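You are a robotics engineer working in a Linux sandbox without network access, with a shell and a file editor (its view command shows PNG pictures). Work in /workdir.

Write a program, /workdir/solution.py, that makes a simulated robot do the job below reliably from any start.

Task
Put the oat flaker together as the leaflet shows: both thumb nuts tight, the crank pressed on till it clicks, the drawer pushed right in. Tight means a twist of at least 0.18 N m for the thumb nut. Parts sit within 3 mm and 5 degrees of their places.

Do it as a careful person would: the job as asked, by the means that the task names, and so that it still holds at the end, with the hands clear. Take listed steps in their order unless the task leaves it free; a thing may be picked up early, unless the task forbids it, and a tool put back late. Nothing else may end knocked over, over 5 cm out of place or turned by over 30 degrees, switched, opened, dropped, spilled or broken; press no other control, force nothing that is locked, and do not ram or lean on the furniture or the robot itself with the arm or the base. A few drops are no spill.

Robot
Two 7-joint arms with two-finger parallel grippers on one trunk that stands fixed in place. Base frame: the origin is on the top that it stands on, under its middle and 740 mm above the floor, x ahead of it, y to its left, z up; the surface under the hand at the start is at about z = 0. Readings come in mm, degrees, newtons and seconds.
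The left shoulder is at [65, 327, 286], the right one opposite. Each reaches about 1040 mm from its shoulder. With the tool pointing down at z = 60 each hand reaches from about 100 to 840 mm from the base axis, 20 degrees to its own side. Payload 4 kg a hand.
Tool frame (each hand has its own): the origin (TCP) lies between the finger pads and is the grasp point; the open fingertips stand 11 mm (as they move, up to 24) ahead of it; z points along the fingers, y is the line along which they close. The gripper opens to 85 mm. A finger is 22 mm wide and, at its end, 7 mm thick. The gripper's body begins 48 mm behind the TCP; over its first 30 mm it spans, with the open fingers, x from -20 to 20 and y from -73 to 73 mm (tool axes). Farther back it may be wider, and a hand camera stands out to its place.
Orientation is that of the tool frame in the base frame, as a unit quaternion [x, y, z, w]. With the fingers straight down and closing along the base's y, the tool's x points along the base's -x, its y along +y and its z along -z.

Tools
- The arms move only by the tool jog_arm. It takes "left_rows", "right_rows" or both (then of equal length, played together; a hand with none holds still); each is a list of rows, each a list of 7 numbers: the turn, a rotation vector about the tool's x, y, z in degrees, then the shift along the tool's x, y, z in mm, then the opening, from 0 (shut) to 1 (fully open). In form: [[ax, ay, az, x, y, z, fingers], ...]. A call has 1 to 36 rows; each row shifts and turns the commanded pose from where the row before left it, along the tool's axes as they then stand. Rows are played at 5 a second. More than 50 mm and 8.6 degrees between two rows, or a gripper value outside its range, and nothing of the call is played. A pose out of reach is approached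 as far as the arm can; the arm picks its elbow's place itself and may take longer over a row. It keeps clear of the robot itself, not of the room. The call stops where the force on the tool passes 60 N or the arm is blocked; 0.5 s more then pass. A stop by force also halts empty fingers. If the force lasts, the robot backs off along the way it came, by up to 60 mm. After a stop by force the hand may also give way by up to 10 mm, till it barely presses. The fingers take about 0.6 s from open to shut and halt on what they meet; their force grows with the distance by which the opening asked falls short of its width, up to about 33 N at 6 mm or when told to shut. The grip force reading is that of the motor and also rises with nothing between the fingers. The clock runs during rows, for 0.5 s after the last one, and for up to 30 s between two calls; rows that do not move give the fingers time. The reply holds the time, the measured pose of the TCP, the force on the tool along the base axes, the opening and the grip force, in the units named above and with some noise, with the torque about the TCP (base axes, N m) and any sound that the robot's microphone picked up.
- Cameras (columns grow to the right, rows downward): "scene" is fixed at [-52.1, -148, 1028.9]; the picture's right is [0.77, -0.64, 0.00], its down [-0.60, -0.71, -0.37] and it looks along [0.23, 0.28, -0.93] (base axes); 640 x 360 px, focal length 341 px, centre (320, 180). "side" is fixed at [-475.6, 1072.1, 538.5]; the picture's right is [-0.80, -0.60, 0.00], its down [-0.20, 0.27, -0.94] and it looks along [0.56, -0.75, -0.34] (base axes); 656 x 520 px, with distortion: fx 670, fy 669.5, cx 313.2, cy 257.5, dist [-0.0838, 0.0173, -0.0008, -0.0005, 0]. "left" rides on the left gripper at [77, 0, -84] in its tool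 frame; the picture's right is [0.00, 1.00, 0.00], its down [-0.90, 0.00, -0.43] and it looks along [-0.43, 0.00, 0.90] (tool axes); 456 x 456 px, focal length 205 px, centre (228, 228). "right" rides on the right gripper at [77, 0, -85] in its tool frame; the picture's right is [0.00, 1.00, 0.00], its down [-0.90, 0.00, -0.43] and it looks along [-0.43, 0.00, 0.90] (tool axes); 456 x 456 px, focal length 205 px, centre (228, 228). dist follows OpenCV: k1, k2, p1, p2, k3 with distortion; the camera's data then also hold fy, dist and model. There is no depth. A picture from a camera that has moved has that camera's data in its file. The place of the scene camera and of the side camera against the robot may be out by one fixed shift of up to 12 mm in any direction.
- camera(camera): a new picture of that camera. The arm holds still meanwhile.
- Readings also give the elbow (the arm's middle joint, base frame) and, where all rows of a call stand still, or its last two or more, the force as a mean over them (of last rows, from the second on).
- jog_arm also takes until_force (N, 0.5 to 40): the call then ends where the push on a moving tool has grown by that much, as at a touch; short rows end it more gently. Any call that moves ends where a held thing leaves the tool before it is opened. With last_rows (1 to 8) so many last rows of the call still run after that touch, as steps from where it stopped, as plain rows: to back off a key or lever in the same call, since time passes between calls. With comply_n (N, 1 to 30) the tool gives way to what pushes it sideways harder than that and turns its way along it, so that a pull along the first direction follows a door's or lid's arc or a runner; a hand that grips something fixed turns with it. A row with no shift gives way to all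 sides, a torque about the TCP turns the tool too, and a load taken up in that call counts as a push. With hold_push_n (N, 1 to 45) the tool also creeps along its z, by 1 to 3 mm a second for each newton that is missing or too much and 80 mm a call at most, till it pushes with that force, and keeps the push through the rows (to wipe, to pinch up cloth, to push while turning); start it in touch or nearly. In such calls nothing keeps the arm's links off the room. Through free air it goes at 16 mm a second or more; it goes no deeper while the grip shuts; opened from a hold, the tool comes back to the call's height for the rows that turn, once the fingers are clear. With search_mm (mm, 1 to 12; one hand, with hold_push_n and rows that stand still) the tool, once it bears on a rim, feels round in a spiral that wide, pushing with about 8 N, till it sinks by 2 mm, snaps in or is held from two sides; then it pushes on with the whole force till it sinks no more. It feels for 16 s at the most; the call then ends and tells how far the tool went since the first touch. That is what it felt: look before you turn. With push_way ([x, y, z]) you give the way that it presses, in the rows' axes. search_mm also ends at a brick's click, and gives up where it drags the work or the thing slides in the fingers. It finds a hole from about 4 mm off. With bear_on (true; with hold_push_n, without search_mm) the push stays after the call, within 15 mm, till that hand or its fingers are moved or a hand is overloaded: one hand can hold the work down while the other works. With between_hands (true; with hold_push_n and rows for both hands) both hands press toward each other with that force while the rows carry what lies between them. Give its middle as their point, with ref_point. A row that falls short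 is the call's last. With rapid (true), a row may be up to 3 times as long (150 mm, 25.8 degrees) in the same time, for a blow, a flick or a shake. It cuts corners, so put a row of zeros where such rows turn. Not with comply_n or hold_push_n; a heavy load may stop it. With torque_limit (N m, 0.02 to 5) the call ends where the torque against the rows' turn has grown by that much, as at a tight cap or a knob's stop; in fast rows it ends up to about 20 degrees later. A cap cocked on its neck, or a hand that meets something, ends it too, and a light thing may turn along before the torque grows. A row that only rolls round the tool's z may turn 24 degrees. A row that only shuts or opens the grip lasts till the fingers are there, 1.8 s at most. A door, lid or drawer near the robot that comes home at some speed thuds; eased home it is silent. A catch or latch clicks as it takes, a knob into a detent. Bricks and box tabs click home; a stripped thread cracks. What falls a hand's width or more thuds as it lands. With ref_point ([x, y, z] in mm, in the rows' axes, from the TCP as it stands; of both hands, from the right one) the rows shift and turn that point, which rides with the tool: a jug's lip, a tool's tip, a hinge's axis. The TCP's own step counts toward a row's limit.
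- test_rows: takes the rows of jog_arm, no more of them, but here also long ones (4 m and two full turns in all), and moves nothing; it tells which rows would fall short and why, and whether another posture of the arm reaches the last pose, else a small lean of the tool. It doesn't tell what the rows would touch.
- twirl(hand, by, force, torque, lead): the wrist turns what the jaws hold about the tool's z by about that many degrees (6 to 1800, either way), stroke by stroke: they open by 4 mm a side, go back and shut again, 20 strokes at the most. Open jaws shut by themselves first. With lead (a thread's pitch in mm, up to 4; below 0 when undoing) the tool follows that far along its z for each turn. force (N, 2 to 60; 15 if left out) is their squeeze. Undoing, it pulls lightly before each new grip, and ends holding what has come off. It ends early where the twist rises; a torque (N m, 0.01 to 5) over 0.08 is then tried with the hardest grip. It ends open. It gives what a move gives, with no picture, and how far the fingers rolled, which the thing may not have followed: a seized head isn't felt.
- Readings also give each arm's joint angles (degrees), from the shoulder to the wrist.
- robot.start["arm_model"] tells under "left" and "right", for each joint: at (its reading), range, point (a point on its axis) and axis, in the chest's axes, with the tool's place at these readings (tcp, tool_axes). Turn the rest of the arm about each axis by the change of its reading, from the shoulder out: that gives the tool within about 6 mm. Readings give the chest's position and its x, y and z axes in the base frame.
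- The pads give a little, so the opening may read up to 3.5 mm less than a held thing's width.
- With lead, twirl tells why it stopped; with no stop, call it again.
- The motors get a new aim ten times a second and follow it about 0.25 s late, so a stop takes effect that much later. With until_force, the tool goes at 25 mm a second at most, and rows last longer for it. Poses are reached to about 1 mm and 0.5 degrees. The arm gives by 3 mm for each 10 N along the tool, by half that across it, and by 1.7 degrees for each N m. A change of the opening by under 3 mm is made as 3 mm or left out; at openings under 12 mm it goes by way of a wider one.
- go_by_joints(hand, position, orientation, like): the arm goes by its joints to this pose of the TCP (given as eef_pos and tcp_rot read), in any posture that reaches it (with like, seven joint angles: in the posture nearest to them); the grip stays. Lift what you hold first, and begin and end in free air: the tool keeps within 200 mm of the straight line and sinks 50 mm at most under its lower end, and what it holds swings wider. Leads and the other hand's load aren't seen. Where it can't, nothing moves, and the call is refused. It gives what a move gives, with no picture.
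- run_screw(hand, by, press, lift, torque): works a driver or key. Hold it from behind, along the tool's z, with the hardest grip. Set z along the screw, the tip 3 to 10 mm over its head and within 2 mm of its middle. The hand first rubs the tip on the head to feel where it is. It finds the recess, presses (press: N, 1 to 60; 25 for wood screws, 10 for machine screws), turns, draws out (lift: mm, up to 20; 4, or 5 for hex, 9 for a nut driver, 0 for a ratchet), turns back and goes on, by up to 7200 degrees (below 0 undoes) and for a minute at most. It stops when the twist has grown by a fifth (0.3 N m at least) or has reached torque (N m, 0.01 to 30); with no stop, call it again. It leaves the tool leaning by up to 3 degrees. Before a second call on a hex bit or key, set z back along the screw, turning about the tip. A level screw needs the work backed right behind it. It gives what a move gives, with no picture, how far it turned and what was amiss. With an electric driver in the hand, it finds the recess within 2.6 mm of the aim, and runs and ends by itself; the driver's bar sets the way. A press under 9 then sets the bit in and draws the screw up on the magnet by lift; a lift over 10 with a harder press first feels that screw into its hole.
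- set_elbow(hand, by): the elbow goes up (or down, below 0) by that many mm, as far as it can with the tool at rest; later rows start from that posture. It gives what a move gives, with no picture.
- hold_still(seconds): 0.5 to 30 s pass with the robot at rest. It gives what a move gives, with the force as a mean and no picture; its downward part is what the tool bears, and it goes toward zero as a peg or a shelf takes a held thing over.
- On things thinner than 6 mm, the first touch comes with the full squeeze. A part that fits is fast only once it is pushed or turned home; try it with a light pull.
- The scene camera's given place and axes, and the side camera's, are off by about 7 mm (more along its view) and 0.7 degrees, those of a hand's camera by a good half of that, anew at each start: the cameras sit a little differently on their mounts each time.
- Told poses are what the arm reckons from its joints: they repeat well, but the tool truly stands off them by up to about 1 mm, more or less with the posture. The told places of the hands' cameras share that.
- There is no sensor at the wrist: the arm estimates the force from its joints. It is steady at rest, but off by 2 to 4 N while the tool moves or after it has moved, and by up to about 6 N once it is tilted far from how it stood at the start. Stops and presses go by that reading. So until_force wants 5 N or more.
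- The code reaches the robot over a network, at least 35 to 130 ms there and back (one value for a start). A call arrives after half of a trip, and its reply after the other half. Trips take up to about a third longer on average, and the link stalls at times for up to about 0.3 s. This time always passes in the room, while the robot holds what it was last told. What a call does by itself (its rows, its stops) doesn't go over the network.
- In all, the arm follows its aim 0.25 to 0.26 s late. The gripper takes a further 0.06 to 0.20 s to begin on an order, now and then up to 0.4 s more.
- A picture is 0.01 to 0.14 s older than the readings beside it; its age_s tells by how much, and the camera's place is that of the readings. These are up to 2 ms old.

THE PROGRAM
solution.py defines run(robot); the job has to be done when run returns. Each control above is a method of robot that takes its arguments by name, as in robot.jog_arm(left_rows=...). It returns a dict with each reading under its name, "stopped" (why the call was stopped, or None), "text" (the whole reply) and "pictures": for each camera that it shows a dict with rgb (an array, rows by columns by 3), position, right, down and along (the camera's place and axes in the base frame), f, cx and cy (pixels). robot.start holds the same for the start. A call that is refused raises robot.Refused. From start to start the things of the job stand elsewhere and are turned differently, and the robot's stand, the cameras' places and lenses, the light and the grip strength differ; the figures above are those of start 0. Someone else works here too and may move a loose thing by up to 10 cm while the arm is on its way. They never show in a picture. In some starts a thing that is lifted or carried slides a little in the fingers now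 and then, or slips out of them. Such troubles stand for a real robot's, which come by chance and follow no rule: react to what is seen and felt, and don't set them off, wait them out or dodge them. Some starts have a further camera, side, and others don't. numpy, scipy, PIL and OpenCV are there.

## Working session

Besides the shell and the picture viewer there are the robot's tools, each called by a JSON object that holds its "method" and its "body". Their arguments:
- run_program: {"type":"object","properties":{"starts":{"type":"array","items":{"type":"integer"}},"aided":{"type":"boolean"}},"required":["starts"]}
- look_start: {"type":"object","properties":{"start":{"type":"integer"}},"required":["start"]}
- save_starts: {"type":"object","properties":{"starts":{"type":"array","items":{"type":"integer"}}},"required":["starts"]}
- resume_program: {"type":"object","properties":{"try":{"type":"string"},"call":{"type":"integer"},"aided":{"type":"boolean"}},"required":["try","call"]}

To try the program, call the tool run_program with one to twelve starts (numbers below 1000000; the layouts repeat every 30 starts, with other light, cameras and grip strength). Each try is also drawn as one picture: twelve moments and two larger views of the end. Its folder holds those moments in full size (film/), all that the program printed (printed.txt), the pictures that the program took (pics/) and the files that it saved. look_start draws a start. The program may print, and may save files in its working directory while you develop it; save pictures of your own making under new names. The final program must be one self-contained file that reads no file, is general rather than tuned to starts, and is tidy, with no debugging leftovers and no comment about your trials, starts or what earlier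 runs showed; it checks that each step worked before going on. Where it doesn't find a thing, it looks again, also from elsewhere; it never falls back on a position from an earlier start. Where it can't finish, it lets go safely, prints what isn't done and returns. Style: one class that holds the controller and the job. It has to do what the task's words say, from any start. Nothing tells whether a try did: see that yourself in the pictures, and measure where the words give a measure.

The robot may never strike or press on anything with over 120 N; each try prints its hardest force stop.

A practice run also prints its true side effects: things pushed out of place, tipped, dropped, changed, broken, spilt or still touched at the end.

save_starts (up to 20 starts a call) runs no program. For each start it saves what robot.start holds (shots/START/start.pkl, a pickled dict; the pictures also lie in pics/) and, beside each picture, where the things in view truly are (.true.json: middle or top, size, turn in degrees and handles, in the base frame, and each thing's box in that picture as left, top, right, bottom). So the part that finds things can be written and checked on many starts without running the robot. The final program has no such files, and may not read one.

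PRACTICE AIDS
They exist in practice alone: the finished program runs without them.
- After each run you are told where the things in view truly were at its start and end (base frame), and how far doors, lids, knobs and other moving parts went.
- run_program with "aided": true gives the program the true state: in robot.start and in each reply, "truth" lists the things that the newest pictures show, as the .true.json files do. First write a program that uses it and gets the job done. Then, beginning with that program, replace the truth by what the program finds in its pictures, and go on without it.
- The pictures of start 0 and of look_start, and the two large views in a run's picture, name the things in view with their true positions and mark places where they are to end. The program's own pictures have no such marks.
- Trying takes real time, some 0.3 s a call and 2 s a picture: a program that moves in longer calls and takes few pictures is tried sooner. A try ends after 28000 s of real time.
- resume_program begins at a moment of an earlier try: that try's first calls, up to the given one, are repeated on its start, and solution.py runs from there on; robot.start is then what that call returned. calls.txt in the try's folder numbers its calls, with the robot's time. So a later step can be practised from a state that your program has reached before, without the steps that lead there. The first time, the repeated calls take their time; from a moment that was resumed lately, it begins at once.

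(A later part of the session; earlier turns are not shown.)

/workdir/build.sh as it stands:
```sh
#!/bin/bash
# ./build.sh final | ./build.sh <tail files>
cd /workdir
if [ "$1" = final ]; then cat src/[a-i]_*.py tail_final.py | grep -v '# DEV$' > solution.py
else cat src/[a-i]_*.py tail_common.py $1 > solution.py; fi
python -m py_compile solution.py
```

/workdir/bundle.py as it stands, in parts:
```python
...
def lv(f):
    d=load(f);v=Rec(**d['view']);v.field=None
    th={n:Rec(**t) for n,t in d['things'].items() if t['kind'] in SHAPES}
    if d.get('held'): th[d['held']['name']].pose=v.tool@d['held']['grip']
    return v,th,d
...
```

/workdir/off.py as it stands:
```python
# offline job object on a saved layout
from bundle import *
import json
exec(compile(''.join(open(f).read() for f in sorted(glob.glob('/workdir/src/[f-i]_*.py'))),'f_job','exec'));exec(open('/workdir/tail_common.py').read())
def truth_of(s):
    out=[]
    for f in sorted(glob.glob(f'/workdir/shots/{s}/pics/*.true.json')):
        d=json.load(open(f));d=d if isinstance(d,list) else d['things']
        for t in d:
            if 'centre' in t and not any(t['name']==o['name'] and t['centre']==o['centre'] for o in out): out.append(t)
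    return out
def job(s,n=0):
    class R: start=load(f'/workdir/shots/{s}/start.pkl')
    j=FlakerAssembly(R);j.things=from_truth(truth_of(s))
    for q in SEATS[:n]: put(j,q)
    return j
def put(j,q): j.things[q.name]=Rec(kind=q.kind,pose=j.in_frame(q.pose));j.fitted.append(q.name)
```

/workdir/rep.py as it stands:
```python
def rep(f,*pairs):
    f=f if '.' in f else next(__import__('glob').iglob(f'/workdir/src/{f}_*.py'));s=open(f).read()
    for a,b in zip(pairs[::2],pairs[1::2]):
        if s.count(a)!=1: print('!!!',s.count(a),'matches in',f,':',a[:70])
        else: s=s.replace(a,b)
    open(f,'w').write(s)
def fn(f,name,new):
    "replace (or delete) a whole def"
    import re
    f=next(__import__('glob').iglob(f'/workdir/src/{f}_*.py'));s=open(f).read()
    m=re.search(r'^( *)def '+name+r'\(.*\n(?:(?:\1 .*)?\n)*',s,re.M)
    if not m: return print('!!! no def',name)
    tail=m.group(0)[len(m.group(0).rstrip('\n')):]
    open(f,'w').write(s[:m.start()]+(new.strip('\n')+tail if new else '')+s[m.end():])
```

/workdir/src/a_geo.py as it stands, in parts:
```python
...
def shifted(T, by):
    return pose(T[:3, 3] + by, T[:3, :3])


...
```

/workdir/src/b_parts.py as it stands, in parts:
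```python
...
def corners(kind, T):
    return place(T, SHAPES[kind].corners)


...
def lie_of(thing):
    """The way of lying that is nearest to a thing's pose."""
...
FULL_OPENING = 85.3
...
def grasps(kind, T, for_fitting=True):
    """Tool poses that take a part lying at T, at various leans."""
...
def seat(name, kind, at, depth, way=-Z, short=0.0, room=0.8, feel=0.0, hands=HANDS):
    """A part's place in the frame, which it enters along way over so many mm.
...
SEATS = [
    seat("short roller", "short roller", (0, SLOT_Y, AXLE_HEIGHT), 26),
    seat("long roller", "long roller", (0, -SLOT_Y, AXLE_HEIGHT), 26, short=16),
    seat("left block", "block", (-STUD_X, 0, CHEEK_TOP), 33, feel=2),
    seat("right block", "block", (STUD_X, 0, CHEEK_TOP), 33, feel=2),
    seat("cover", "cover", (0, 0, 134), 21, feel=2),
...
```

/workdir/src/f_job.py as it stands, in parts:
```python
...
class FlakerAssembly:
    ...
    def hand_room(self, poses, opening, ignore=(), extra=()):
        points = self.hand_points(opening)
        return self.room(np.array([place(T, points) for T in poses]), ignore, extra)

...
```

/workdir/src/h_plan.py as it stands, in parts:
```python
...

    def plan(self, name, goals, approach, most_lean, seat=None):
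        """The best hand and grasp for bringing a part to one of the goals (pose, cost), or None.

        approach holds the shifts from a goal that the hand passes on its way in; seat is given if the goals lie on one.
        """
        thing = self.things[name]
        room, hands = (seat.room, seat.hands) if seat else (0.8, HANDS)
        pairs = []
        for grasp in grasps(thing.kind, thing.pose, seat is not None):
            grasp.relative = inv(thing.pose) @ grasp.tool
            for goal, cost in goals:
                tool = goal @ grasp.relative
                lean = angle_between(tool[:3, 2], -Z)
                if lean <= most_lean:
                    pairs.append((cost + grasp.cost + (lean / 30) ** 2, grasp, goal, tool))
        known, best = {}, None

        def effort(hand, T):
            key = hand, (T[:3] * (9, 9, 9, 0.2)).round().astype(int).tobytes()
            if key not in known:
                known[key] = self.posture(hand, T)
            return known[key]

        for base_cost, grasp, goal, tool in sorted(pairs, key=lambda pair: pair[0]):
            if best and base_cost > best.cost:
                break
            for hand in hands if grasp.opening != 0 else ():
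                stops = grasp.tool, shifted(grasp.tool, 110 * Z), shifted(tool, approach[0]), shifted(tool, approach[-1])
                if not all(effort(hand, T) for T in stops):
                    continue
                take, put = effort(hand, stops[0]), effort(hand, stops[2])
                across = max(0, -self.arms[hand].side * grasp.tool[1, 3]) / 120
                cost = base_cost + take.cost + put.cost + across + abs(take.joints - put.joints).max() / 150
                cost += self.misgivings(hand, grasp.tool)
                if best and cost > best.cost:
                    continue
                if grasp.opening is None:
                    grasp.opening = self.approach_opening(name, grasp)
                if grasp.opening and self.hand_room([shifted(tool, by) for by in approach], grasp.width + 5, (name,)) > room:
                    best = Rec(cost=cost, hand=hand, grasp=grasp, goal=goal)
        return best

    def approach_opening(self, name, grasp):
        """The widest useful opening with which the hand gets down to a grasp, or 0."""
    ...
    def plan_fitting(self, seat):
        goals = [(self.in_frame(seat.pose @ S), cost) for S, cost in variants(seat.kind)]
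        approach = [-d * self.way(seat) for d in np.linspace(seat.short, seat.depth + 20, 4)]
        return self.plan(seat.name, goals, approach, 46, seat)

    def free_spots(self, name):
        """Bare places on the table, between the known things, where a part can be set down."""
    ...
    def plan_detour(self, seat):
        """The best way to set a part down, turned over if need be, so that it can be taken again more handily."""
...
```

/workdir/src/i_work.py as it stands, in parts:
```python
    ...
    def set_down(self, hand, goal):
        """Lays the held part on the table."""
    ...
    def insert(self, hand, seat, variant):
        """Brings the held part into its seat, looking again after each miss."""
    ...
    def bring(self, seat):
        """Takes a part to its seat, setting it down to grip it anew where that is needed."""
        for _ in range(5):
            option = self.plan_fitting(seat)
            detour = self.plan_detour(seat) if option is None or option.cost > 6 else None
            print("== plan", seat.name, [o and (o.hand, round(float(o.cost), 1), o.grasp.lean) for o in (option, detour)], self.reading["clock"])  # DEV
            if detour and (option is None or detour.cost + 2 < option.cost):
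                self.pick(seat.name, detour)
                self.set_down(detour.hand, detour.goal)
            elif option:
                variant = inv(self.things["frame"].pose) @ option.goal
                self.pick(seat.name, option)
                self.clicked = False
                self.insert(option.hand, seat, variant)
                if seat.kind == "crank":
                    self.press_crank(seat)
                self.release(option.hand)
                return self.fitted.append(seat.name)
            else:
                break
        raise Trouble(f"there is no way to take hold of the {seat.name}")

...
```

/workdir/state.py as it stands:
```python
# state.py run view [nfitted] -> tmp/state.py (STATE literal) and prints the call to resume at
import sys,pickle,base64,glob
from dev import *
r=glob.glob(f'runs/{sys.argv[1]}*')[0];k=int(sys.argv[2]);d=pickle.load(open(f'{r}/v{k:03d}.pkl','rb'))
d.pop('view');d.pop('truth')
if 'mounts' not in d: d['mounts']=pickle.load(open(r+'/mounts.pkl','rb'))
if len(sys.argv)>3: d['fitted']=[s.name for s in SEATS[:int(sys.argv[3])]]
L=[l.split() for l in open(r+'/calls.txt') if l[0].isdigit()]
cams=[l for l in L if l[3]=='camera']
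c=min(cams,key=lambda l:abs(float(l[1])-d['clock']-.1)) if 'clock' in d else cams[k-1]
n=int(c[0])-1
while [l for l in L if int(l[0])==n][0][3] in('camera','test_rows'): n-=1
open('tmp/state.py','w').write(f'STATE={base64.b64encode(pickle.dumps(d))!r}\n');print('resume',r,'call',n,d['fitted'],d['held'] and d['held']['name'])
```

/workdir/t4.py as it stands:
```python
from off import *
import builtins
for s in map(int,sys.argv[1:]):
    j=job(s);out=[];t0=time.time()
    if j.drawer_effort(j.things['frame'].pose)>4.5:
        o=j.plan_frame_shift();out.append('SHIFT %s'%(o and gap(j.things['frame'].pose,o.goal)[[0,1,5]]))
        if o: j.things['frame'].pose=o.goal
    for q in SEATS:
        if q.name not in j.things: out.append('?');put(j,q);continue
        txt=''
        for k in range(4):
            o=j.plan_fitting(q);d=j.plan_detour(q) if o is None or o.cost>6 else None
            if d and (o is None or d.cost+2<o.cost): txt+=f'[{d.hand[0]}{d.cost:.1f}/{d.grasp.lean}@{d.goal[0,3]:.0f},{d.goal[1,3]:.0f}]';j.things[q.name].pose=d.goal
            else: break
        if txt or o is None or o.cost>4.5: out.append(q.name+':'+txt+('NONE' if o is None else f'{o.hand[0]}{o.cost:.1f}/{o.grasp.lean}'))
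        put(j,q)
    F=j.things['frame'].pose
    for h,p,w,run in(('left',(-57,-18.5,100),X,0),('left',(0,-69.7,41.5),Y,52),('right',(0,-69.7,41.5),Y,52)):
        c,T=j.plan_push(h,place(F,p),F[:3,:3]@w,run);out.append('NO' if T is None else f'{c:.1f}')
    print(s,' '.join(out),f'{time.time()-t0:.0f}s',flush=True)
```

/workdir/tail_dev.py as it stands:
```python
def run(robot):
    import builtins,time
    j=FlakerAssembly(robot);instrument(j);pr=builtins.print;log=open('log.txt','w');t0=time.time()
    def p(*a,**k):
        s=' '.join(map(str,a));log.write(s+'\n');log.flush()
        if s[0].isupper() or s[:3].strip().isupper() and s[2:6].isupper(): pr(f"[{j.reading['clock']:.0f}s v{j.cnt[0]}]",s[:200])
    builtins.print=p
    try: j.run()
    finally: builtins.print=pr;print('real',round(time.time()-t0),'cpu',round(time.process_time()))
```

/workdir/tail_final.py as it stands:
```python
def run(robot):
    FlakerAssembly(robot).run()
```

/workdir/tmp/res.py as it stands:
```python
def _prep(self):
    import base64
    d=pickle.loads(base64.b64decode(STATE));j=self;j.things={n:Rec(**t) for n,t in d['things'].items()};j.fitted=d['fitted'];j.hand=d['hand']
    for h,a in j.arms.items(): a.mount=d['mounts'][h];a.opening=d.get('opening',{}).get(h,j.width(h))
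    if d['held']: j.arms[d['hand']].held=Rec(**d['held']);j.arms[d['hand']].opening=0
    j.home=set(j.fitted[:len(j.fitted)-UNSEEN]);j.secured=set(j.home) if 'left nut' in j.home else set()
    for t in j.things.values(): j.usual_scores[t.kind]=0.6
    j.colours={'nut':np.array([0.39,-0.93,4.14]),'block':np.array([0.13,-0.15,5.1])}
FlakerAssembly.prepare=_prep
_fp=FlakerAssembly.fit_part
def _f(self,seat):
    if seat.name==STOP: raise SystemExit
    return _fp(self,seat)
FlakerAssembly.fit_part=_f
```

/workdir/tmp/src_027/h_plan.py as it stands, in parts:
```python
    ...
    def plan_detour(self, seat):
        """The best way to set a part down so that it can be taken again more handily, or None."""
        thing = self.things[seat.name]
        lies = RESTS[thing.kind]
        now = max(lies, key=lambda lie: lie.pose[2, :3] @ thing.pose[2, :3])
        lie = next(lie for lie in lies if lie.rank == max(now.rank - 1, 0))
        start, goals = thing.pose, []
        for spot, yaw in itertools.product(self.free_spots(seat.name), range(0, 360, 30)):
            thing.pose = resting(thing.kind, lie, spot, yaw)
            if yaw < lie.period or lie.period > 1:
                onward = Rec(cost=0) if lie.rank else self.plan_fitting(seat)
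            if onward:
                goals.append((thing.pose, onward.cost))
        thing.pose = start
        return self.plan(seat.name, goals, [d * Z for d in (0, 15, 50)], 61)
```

{"method": "resume_program", "body": {"try": "runs/035_start79", "call": 241, "aided": true}}

```text
start 79: the program ran to its end; ended at 824 s after 164 calls; force stops 0; side effects: none; picture: runs/036_start79/film.png
truly, at the start (base frame, mm): oat flaker frame middle [298.0, 51.0, 78.0], turned -92.0 degrees; short roller middle [352.0, 319.0, 28.0], turned 3.0 degrees; long roller middle [293.0, 301.0, 28.0], turned 3.0 degrees; bearing block middle [252.0, 190.0, 23.0], turned -87.0 degrees; bearing block middle [472.0, -89.0, 15.0], turned 17.0 degrees; roller cover middle [231.0, 302.0, 21.0], turned -87.0 degrees; oat hopper middle [481.0, -370.0, 39.0], turned -19.0 degrees; oat drawer middle [258.0, -418.0, 31.0], turned -177.0 degrees; thumb nut middle [247.0, -308.0, 17.0], turned -87.0 degrees; thumb nut middle [306.0, -305.0, 17.0], turned -87.0 degrees; flaker crank middle [359.0, -415.0, 19.0], turned -92.0 degrees; oat flaker leaflet middle [554.0, 200.0, 133.0], turned -79.0 degrees; hopper board middle [311.0, -380.0, 9.0], turned -87.0 degrees; roller board middle [295.0, 270.0, 16.0], turned -87.0 degrees
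truly, at the end (base frame, mm): oat flaker frame middle [296.0, 53.0, 78.0], turned -91.0 degrees; short roller middle [335.0, 51.0, 100.0], turned -1.0 degrees; long roller middle [298.0, 38.0, 100.0], turned -1.0 degrees; bearing block middle [246.0, 144.0, 15.0], turned -90.0 degrees; bearing block middle [316.0, 10.0, 119.0], turned 89.0 degrees; roller cover middle [339.0, -160.0, 3.0], turned -90.0 degrees; oat hopper middle [481.0, -370.0, 39.0], turned -19.0 degrees; oat drawer middle [258.0, -418.0, 31.0], turned -177.0 degrees; thumb nut middle [247.0, -308.0, 17.0], turned -87.0 degrees; thumb nut middle [306.0, -305.0, 17.0], turned -87.0 degrees; flaker crank middle [359.0, -415.0, 19.0], turned -92.0 degrees; arepa press middle [346.0, 819.0, 180.0], turned -87.0 degrees; arepa press lid middle [516.0, 828.0, 330.0], turned to 110.0 degrees (shut 0.0, open 110.0); dish cloth middle [108.0, 777.0, 162.0], its own corners [[27.0, 843.0, 161.0], [28.0, 839.0, 163.0], [179.0, 847.0, 162.0], [178.0, 848.0, 161.0]], 52% lying open; hopper board middle [311.0, -380.0, 9.0], turned -87.0 degrees
truly, parts that move: arepa press lid turns from 0 (shut) to 110 (open) degrees: 110 at the start, 110 to 110 on the way, 110 at the end
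[396s v1] Setback with the cover: the left block seems to have left its seat
[417s v6] Setback with the left block: the left block is not on its seat
[466s v13] Setback with the left block: there is no way to take hold of the left block
[504s v17] Setback with the left block: there is no way to take hold of the left block
[544s v21] Setback with the left block: there is no way to take hold of the left block
[584s v25] Setback with the left block: there is no way to take hold of the left block
[624s v29] Setback with the left block: there is no way to take hold of the left block
[663s v33] Setback with the left block: there is no way to take hold of the left block
[705s v37] Setback with the left block: there is no way to take hold of the left block
[744s v41] Setback with the left block: there is no way to take hold of the left block
[788s v45] Setback with the left block: there is no way to take hold of the left block
[788s v45] Stopped because the left block could not be fitted. Not done: left block, cover, left nut, right nut, hopper, crank, drawer.
real 960 cpu 238
```

```bash
cd /workdir && cat > tmp/z.py <<'E'
import sys;sys.path.insert(0,'/workdir')
from off import *
run,n,k=sys.argv[1],int(sys.argv[2]),int(sys.argv[3])
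v,th,d=lv(f'runs/{run}/v{n:03d}.pkl');j=job(int(run.split('start')[1])%30);j.things=th;j.fitted=d['fitted'];j.setbacks=int(sys.argv[4])
q=SEATS[k];t=th[q.name]
print(t.pose,lie_of(t).rank,j.free_spots(q.name))
print([(g.width,g.lean,j.approach_opening(q.name,g),round(float(j.hand_room([g.tool],g.width,(q.name,))),1)) for g in grasps(q.kind,t.pose,False) if g.lean in(0,30,-30)])
t0=time.time();print(j.plan_fitting(q),j.plan_detour(q),time.time()-t0)
E
python tmp/z.py 036_start79 18 2 1
```

```text
[[  0.01  -1.    -0.   245.98]
 [ -1.    -0.01   0.   143.17]
 [ -0.     0.    -1.    10.14]
 [  0.     0.     0.     1.  ]] 2 [array([ 200., -160.,    0.]), array([ 480., -160.,    0.]), array([ 480., -260.,    0.])]
[(18, 0, 0, -2.1), (18, -30, 0, -8.6), (18, 30, 0, -1.3), (18, 0, 0, -2.1), (18, -30, 0, -1.3), (18, 30, 0, -8.6), (68, 0, 0, -2.9), (68, -30, 0, -9.0), (68, 30, 0, -0.4), (68, 0, 0, -2.9), (68, -30, 0, -0.4), (68, 30, 0, -9.0), (18, 0, 0, -8.9), (18, -30, 0, -8.8), (18, 30, 0, -1.0), (18, 0, 0, -8.9), (18, -30, 0, -1.0), (18, 30, 0, -8.8), (18, 0, 0, -2.7), (18, -30, 0, -6.1), (18, 30, 0, -2.6), (18, 0, 0, -2.7), (18, -30, 0, -2.6), (18, 30, 0, -6.1)]
None None 18.715511322021484
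```

```bash
cd /workdir && python - <<'E'
from rep import *
fn('h','approach_opening','''
    def approach(self, name, grasp):
        """The widest useful opening with which the hand gets down to a grasp, and a cost for a tight squeeze."""
        closed = self.hand_room([grasp.tool], grasp.width, (name,))
        for spare, least, cost in ((22, 1.5, 0), (15, 1.5, 0), (9, 1.5, 0), (9, 0.3, 4), (6, 0.3, 5), (9, -1, 8), (6, -1, 9)):
            opening = min(grasp.width + spare, FULL_OPENING)
            if closed > least - 0.7 and self.hand_room([shifted(grasp.tool, d * Z) for d in (0, 15, 35)], opening) > least:
                return opening, cost
        return 0, np.inf
''')
rep('h',"""                if best and cost > best.cost:
                    continue
                if grasp.opening is None:
                    grasp.opening = self.approach_opening(name, grasp)
                if grasp.opening and self.hand_room([shifted(tool, by) for by in approach], grasp.width + 5, (name,)) > room:
                    best = Rec(cost=cost, hand=hand, grasp=grasp, goal=goal)
        return best
""","""                if cost > best.cost:
                    continue
                if grasp.opening is None:
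                    grasp.opening, grasp.squeeze = self.approach(name, grasp)
                if cost + grasp.squeeze < best.cost and self.hand_room(passed, grasp.width + 5, (name,)) > room:
                    best = Rec(cost=cost + grasp.squeeze, hand=hand, grasp=grasp, goal=goal)
        return best if np.isfinite(best.cost) else None
""","known, best = {}, None","known, best = {}, Rec(cost=np.inf)",
"""            if best and base_cost > best.cost:
                break
            for hand in hands if grasp.opening != 0 else ():
                stops = grasp.tool, shifted(grasp.tool, 110 * Z), shifted(tool, approach[0]), shifted(tool, approach[-1])
""","""            if base_cost > best.cost:
                break
            if grasp.opening is not None and base_cost + grasp.squeeze >= best.cost:
                continue
            passed = [shifted(tool, by) for by in way_in]
            stops = grasp.tool, shifted(grasp.tool, 110 * Z), passed[0], passed[-1]
            for hand in hands:
""","def plan(self, name, goals, approach,","def plan(self, name, goals, way_in,","        approach holds the shifts from a goal that the hand passes on its way in;","        way_in holds the shifts from a goal that the hand passes;",
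"        approach = [-d","        way_in = [-d","goals, approach, 46","goals, way_in, 46")
E
sed -i 's/j.approach_opening/j.approach/' tmp/z.py; python tmp/z.py 036_start79 18 2 1 | tail -12 &  python tmp/z.py 035_start88 93 8 1 | tail -16; wait
```

```text
 [  0.     0.     0.     1.  ]] 2 [array([ 200., -160.,    0.]), array([ 480., -160.,    0.]), array([ 480., -260.,    0.])]
[(18, 0, (0, inf), -2.1), (18, -30, (0, inf), -8.6), (18, 30, (0, inf), -1.3), (18, 0, (0, inf), -2.1), (18, -30, (0, inf), -1.3), (18, 30, (0, inf), -8.6), (68, 0, (0, inf), -2.9), (68, -30, (0, inf), -9.0), (68, 30, (77, 8), -0.4), (68, 0, (0, inf), -2.9), (68, -30, (77, 8), -0.4), (68, 30, (0, inf), -9.0), (18, 0, (0, inf), -8.9), (18, -30, (0, inf), -8.8), (18, 30, (0, inf), -1.0), (18, 0, (0, inf), -8.9), (18, -30, (0, inf), -1.0), (18, 30, (0, inf), -8.8), (18, 0, (0, inf), -2.7), (18, -30, (0, inf), -6.1), (18, 30, (0, inf), -2.6), (18, 0, (0, inf), -2.7), (18, -30, (0, inf), -2.6), (18, 30, (0, inf), -6.1)]
None namespace(cost=np.float64(30.758370019161102), hand='right', grasp=namespace(tool=array([[ -0.01,   1.  ,   0.01, 245.94],
       [  0.87,   0.01,  -0.5 , 147.54],
       [ -0.5 ,  -0.  ,  -0.87,  19.64],
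       [  0.  ,   0.  ,   0.  ,   1.  ]]), width=68, lean=-30, opening=77, cost=3.0625, relative=array([[-0.86,  0.  ,  0.5 , -4.41],
       [ 0.  , -1.  ,  0.  ,  0.  ],
       [ 0.5 , -0.  ,  0.86, -9.48],
       [ 0.  ,  0.  ,  0.  ,  1.  ]]), squeeze=8), goal=array([[  -0.  ,   -0.87,   -0.5 ,  478.62],
       [   0.  ,   -0.5 ,    0.87, -157.62],
       [  -1.  ,    0.  ,    0.  ,   18.  ],
       [   0.  ,    0.  ,    0.  ,    1.  ]])) 7.482928991317749
       [   0.  ,    0.  ,    0.  ,    1.  ]]), width=4, lean=20, opening=13, cost=np.float64(1.5625), relative=array([[  0.  ,   1.  ,   0.  ,  19.25],
       [ -0.22,   0.  ,   0.97, -20.  ],
       [  0.97,   0.  ,   0.22, -29.56],
       [  0.  ,   0.  ,   0.  ,   1.  ]]), squeeze=4), goal=array([[ -0.22,  -0.17,   0.96, 299.82],
       [ -0.98,   0.04,  -0.21,   4.98],
       [  0.  ,  -0.98,  -0.18, 100.67],
       [  0.  ,   0.  ,   0.  ,   1.  ]])) namespace(cost=np.float64(-0.9775498973984339), hand='right', grasp=namespace(tool=array([[  -0.22,    0.98,   -0.  ,  386.41],
       [   0.98,    0.22,   -0.  , -218.92],
       [   0.  ,   -0.  ,   -1.  ,   30.1 ],
       [   0.  ,    0.  ,    0.  ,    1.  ]]), width=22, lean=0, opening=44, cost=1.0, relative=array([[  1.  ,   0.  ,   0.02,  39.63],
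       [ -0.02,  -0.12,   0.99, -18.19],
       [  0.  ,  -0.99,  -0.12, -57.74],
       [  0.  ,   0.  ,   0.  ,   1.  ]]), squeeze=0), goal=array([[  -1.  ,   -0.  ,   -0.  ,  372.32],
       [   0.  ,   -0.  ,   -1.  , -170.05],
       [   0.  ,   -1.  ,    0.  ,   10.95],
       [   0.  ,    0.  ,    0.  ,    1.  ]])) 17.53150987625122
```

```bash
cd /workdir && ./build.sh 'tmp/state.py tmp/res.py tail_dev.py'; (nice -n 19 python t4.py $(seq 0 29) > tmp/t4b.txt 2>&1 &)
```

```text
(no output)
```

{"method": "resume_program", "body": {"try": "runs/035_start79", "call": 241, "aided": true}}

```text
start 79: the program ran to its end; ended at 679 s after 165 calls; force stops 0; side effects: none; picture: runs/037_start79/film.png
truly, at the start (base frame, mm): oat flaker frame middle [298.0, 51.0, 78.0], turned -92.0 degrees; short roller middle [352.0, 319.0, 28.0], turned 3.0 degrees; long roller middle [293.0, 301.0, 28.0], turned 3.0 degrees; bearing block middle [252.0, 190.0, 23.0], turned -87.0 degrees; bearing block middle [472.0, -89.0, 15.0], turned 17.0 degrees; roller cover middle [231.0, 302.0, 21.0], turned -87.0 degrees; oat hopper middle [481.0, -370.0, 39.0], turned -19.0 degrees; oat drawer middle [258.0, -418.0, 31.0], turned -177.0 degrees; thumb nut middle [247.0, -308.0, 17.0], turned -87.0 degrees; thumb nut middle [306.0, -305.0, 17.0], turned -87.0 degrees; flaker crank middle [359.0, -415.0, 19.0], turned -92.0 degrees; oat flaker leaflet middle [554.0, 200.0, 133.0], turned -79.0 degrees; hopper board middle [311.0, -380.0, 9.0], turned -87.0 degrees; roller board middle [295.0, 270.0, 16.0], turned -87.0 degrees
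truly, at the end (base frame, mm): oat flaker frame middle [296.0, 53.0, 78.0], turned -91.0 degrees; short roller middle [335.0, 51.0, 100.0], turned -1.0 degrees; long roller middle [298.0, 38.0, 100.0], turned -1.0 degrees; bearing block middle [316.0, 94.0, 119.0], turned -91.0 degrees; bearing block middle [316.0, 10.0, 119.0], turned 89.0 degrees; roller cover middle [317.0, 52.0, 137.0], turned -91.0 degrees; oat hopper middle [481.0, -370.0, 39.0], turned -19.0 degrees; oat drawer middle [258.0, -418.0, 31.0], turned -177.0 degrees; thumb nut middle [247.0, -308.0, 17.0], turned -87.0 degrees; thumb nut middle [306.0, -305.0, 17.0], turned -87.0 degrees; flaker crank middle [359.0, -415.0, 19.0], turned -92.0 degrees; roller board middle [294.0, 270.0, 16.0], turned -87.0 degrees; oat flaker leaflet middle [554.0, 200.0, 133.0], turned -79.0 degrees; arepa press middle [346.0, 819.0, 180.0], turned -87.0 degrees; arepa press lid middle [516.0, 828.0, 330.0], turned to 110.0 degrees (shut 0.0, open 110.0)
truly, parts that move: arepa press lid turns from 0 (shut) to 110 (open) degrees: 110 at the start, 110 to 110 on the way, 110 at the end
[396s v1] Setback with the cover: the left block seems to have left its seat
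[417s v6] Setback with the left block: the left block is not on its seat
[516s v18] Setback with the left block: the left block is not where it was
real 597 cpu 39
```

```bash
cd /workdir && diff <(cut -d' ' -f1- tmp/t4.txt | sed 's/ [0-9]*s$//') <(sed 's/ [0-9]*s$//' tmp/t4b.txt); grep -B4 -A3 "not where" runs/037_start79/log.txt | cut -c1-160; python state.py 035_start84 78; echo 'UNSEEN=0;STOP="hopper"'>>tmp/state.py; cat >> tmp/state.py <<'E'
_sd=FlakerAssembly.screw_down
def _s(self,seat,short): raise SystemExit
FlakerAssembly.screw_down=_s
_fp0=FlakerAssembly.fit_part
def _f0(self,seat):
    self.setbacks+=1
    return _fp0(self,seat)
FlakerAssembly.fit_part=_f0
E
./build.sh 'tmp/state.py tmp/res.py tail_dev.py'
```

```text
picked left block right lean -30 width 68.0 [ 61.5  72.8 -35.3  50.7  36.7  96.2  -0.9]
  held [-0.14 -0.14 -0.41 -0.1   1.6  -0.06] 0.78 230 [v16] err [-0.1  0.6 -0.1] tilt 88.4/89
== plan left block [None, ('right', 8.6, -36)] 507.4
  lying left block [-2.64  4.26 -2.15  0.24  0.1   0.28] 0.33 of 0.65 [v18] err [-2.   5.1  4.9] tilt 89.6/90
Setback with the left block: the left block is not where it was
  stock cover 0.8 [v22] err [-0.3  1.1 -0.5] tilt 1.4/0
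  stock left block 0.63 [v22] err [0.3 0.2 0.5] tilt 89.9/90
== plan left block [None, ('left', 9.9, -30)] 532.9
resume runs/035_start84 call 343 ['short roller', 'long roller', 'left block', 'right block', 'cover', 'left nut'] None
```

```bash
cd /workdir && python - <<'E'
from rep import *
rep('i',"""                self.set_down(detour.hand, detour.goal)
""","""                self.set_down(detour.hand, detour.goal)
                thing.pose = shifted(thing.pose, -corners(thing.kind, thing.pose)[:, 2].min() * Z)
""","""        for _ in range(5):
            option = self.plan_fitting(seat)""","""        thing = self.things[seat.name]
        for _ in range(5):
            option = self.plan_fitting(seat)""")
E
./build.sh 'tmp/state.py tmp/res.py tail_dev.py'
```

```text
(no output)
```

{"method": "resume_program", "body": {"try": "runs/035_start84", "call": 343, "aided": true}}

```text
start 84: the program ran to its end; ended at 844 s after 37 calls; force stops 0; side effects: none; picture: runs/038_start84/film.png
truly, at the start (base frame, mm): oat flaker frame middle [368.0, 112.0, 78.0], turned -100.0 degrees; short roller middle [405.0, 374.0, 28.0], turned -4.0 degrees; long roller middle [344.0, 364.0, 28.0], turned -4.0 degrees; bearing block middle [290.0, 259.0, 23.0], turned -94.0 degrees; bearing block middle [453.0, 317.0, 15.0], turned -177.0 degrees; roller cover middle [283.0, 372.0, 21.0], turned -94.0 degrees; oat hopper middle [339.0, -36.0, 39.0], turned -17.0 degrees; oat drawer middle [217.0, -341.0, 31.0], turned 178.0 degrees; thumb nut middle [216.0, -231.0, 17.0], turned -92.0 degrees; thumb nut middle [276.0, -233.0, 17.0], turned -92.0 degrees; flaker crank middle [318.0, -348.0, 19.0], turned -98.0 degrees; oat flaker leaflet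 middle [610.0, 200.0, 133.0], turned -93.0 degrees; roller board middle [343.0, 333.0, 16.0], turned -94.0 degrees; hopper board middle [273.0, -308.0, 9.0], turned -92.0 degrees
truly, at the end (base frame, mm): oat flaker frame middle [368.0, 112.0, 78.0], turned -100.0 degrees; short roller middle [406.0, 105.0, 100.0], turned -10.0 degrees; long roller middle [368.0, 98.0, 100.0], turned -10.0 degrees; bearing block middle [395.0, 150.0, 119.0], turned -100.0 degrees; bearing block middle [381.0, 67.0, 119.0], turned 80.0 degrees; roller cover middle [388.0, 109.0, 137.0], turned -100.0 degrees; oat hopper middle [339.0, -36.0, 39.0], turned -17.0 degrees; oat drawer middle [217.0, -341.0, 31.0], turned 177.0 degrees; thumb nut middle [396.0, 150.0, 148.0], turned 6.0 degrees; thumb nut middle [381.0, 67.0, 156.0], turned -9.0 degrees; flaker crank middle [318.0, -348.0, 19.0], turned -98.0 degrees; oat flaker leaflet middle [610.0, 200.0, 133.0], turned -93.0 degrees; roller board middle [343.0, 333.0, 16.0], turned -94.0 degrees; dish cloth middle [220.0, 860.0, 162.0], its own corners [[148.0, 934.0, 161.0], [148.0, 931.0, 163.0], [299.0, 920.0, 162.0], [298.0, 921.0, 161.0]], 52% lying open; arepa press middle [462.0, 871.0, 180.0], turned -94.0 degrees; hopper board middle [274.0, -309.0, 9.0], turned -93.0 degrees
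real 148 cpu 17
```

```bash
cd /workdir && cut -c1-170 runs/038_start84/log.txt
```

```text
  stock other board 0.66 [v4] err [  0.   -0.9 -11.8] tilt 0.2/0
  stock hopper 0.57 [v4] err [-0.8  0.2 -1. ] tilt 0.2/0
  stock crank 0.49 [v4] err [-0.3  0.5 -0.1] tilt 90.0/90
  stock right nut 0.4 [v4] err [ 0.3  1.  -0.3] tilt 85.6/90
== plan right nut [('right', 6.0, -45), ('right', 8.7, -36)] 797.0
  lying right nut [-0.01 -0.96 -0.38 -0.11  0.07  2.09] 0.53 of 0.4 [v6] err [ 0.1  0.2 -0.7] tilt 85.7/90
picked right nut right lean -45 width 28.1 [ 30.8  53.7 -11.3 100.4  21.3  73.    0.6]
  held [-0.49  0.31  3.87  0.1   3.4   0.08] 0.82 72 [v7] err [ 0.9  1.  -3.5] tilt 3.4/5
  frame [-0.37  0.96 -0.59  0.    0.07  0.15] 0.66 217 [v7] err [-0.1  0.7 -1.6] tilt 0.3/0
  held [-0.55  0.25  0.23  0.11 -0.25  0.08] 0.83 79 [v8] err [ 1.5  1.1 -3.7] tilt 0.4/8
  frame [ 0.33  0.01 -0.46  0.02  0.12  0.05] 0.66 219 [v8] err [ 0.4  0.6 -2. ] tilt 0.4/0
  insert left 5.7 off [0.23 0.18 5.74] [1.6 1.4 1. ] True
  frame [-0.4   0.04  0.73  0.04  0.02 -0.25] 0.6 286 [v9] err [ 0.   0.7 -1.3] tilt 0.4/0
  seat right nut [-0.   -0.   -9.95] 0.92 104 [v9] err [-0.2  0.4  1.1] tilt 0.7/0
```

```bash
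cd /workdir && cat build.sh && ls && wc -l src/*
```

```text
off.py = offline job on saved layouts; t4.py N.. prints plan per seat. Crank is pinched by its handle (plate pinch collides with cover). Regrasp needed: drawer 1,20,22,23,27,28; long roller 27; block 13.
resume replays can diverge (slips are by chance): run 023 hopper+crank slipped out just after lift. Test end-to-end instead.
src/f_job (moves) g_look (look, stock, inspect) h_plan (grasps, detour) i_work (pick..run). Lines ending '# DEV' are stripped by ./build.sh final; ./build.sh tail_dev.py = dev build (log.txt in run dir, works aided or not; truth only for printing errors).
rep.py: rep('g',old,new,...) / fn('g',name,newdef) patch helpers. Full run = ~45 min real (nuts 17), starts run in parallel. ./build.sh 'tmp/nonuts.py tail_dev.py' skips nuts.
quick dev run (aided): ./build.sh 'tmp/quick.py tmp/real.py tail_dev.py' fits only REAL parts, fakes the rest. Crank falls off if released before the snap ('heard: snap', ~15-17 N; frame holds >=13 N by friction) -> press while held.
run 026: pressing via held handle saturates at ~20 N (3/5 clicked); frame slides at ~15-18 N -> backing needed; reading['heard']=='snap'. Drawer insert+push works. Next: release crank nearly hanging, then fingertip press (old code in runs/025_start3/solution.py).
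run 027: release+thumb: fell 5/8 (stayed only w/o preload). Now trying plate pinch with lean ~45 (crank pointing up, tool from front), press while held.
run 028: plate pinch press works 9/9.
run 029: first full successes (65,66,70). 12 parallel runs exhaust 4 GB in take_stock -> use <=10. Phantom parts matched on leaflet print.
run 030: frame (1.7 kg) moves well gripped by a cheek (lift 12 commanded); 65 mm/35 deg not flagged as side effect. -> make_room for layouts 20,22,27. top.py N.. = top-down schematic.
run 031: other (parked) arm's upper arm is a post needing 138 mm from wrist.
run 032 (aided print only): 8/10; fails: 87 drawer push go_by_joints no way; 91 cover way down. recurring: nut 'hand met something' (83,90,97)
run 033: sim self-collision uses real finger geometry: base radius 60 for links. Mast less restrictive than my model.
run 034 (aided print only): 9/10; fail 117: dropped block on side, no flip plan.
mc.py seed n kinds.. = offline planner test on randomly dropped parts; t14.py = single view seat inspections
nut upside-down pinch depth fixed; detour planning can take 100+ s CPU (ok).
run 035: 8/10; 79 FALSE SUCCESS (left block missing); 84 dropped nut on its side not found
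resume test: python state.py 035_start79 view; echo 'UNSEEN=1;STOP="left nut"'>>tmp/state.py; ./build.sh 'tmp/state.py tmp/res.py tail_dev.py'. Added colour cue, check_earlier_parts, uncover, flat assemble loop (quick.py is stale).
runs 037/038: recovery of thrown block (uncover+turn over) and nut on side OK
#!/bin/bash
# ./build.sh final | ./build.sh <tail files>
cd /workdir
if [ "$1" = final ]; then cat src/[a-i]_*.py tail_final.py | grep -v '# DEV$' > solution.py
else cat src/[a-i]_*.py tail_common.py $1 > solution.py; fi
python -m py_compile solution.py
__pycache__
b1.py
base.py
build.sh
bundle.py
crop.py
dev.py
geofit.py
geofit2.py
mc.py
meas.py
mont.py
off.py
ov.py
pics
pk.py
rep.py
runs
shots
solution.py
src
start0
state.py
t1.py
t10.py
t11.py
t12.py
t13.py
t14.py
t15.py
t16.py
t17.py
t2.py
t3.py
t4.py
t5.py
t6.py
t7.py
t8.py
t9.py
tail_aided.py
tail_common.py
tail_dev.py
tail_final.py
tail_survey.py
tmp
top.py
  216 src/a_geo.py
  302 src/b_parts.py
  200 src/c_vis.py
  159 src/d_find.py
  289 src/f_job.py
  275 src/g_look.py
  144 src/h_plan.py
  360 src/i_work.py
 1945 total
```

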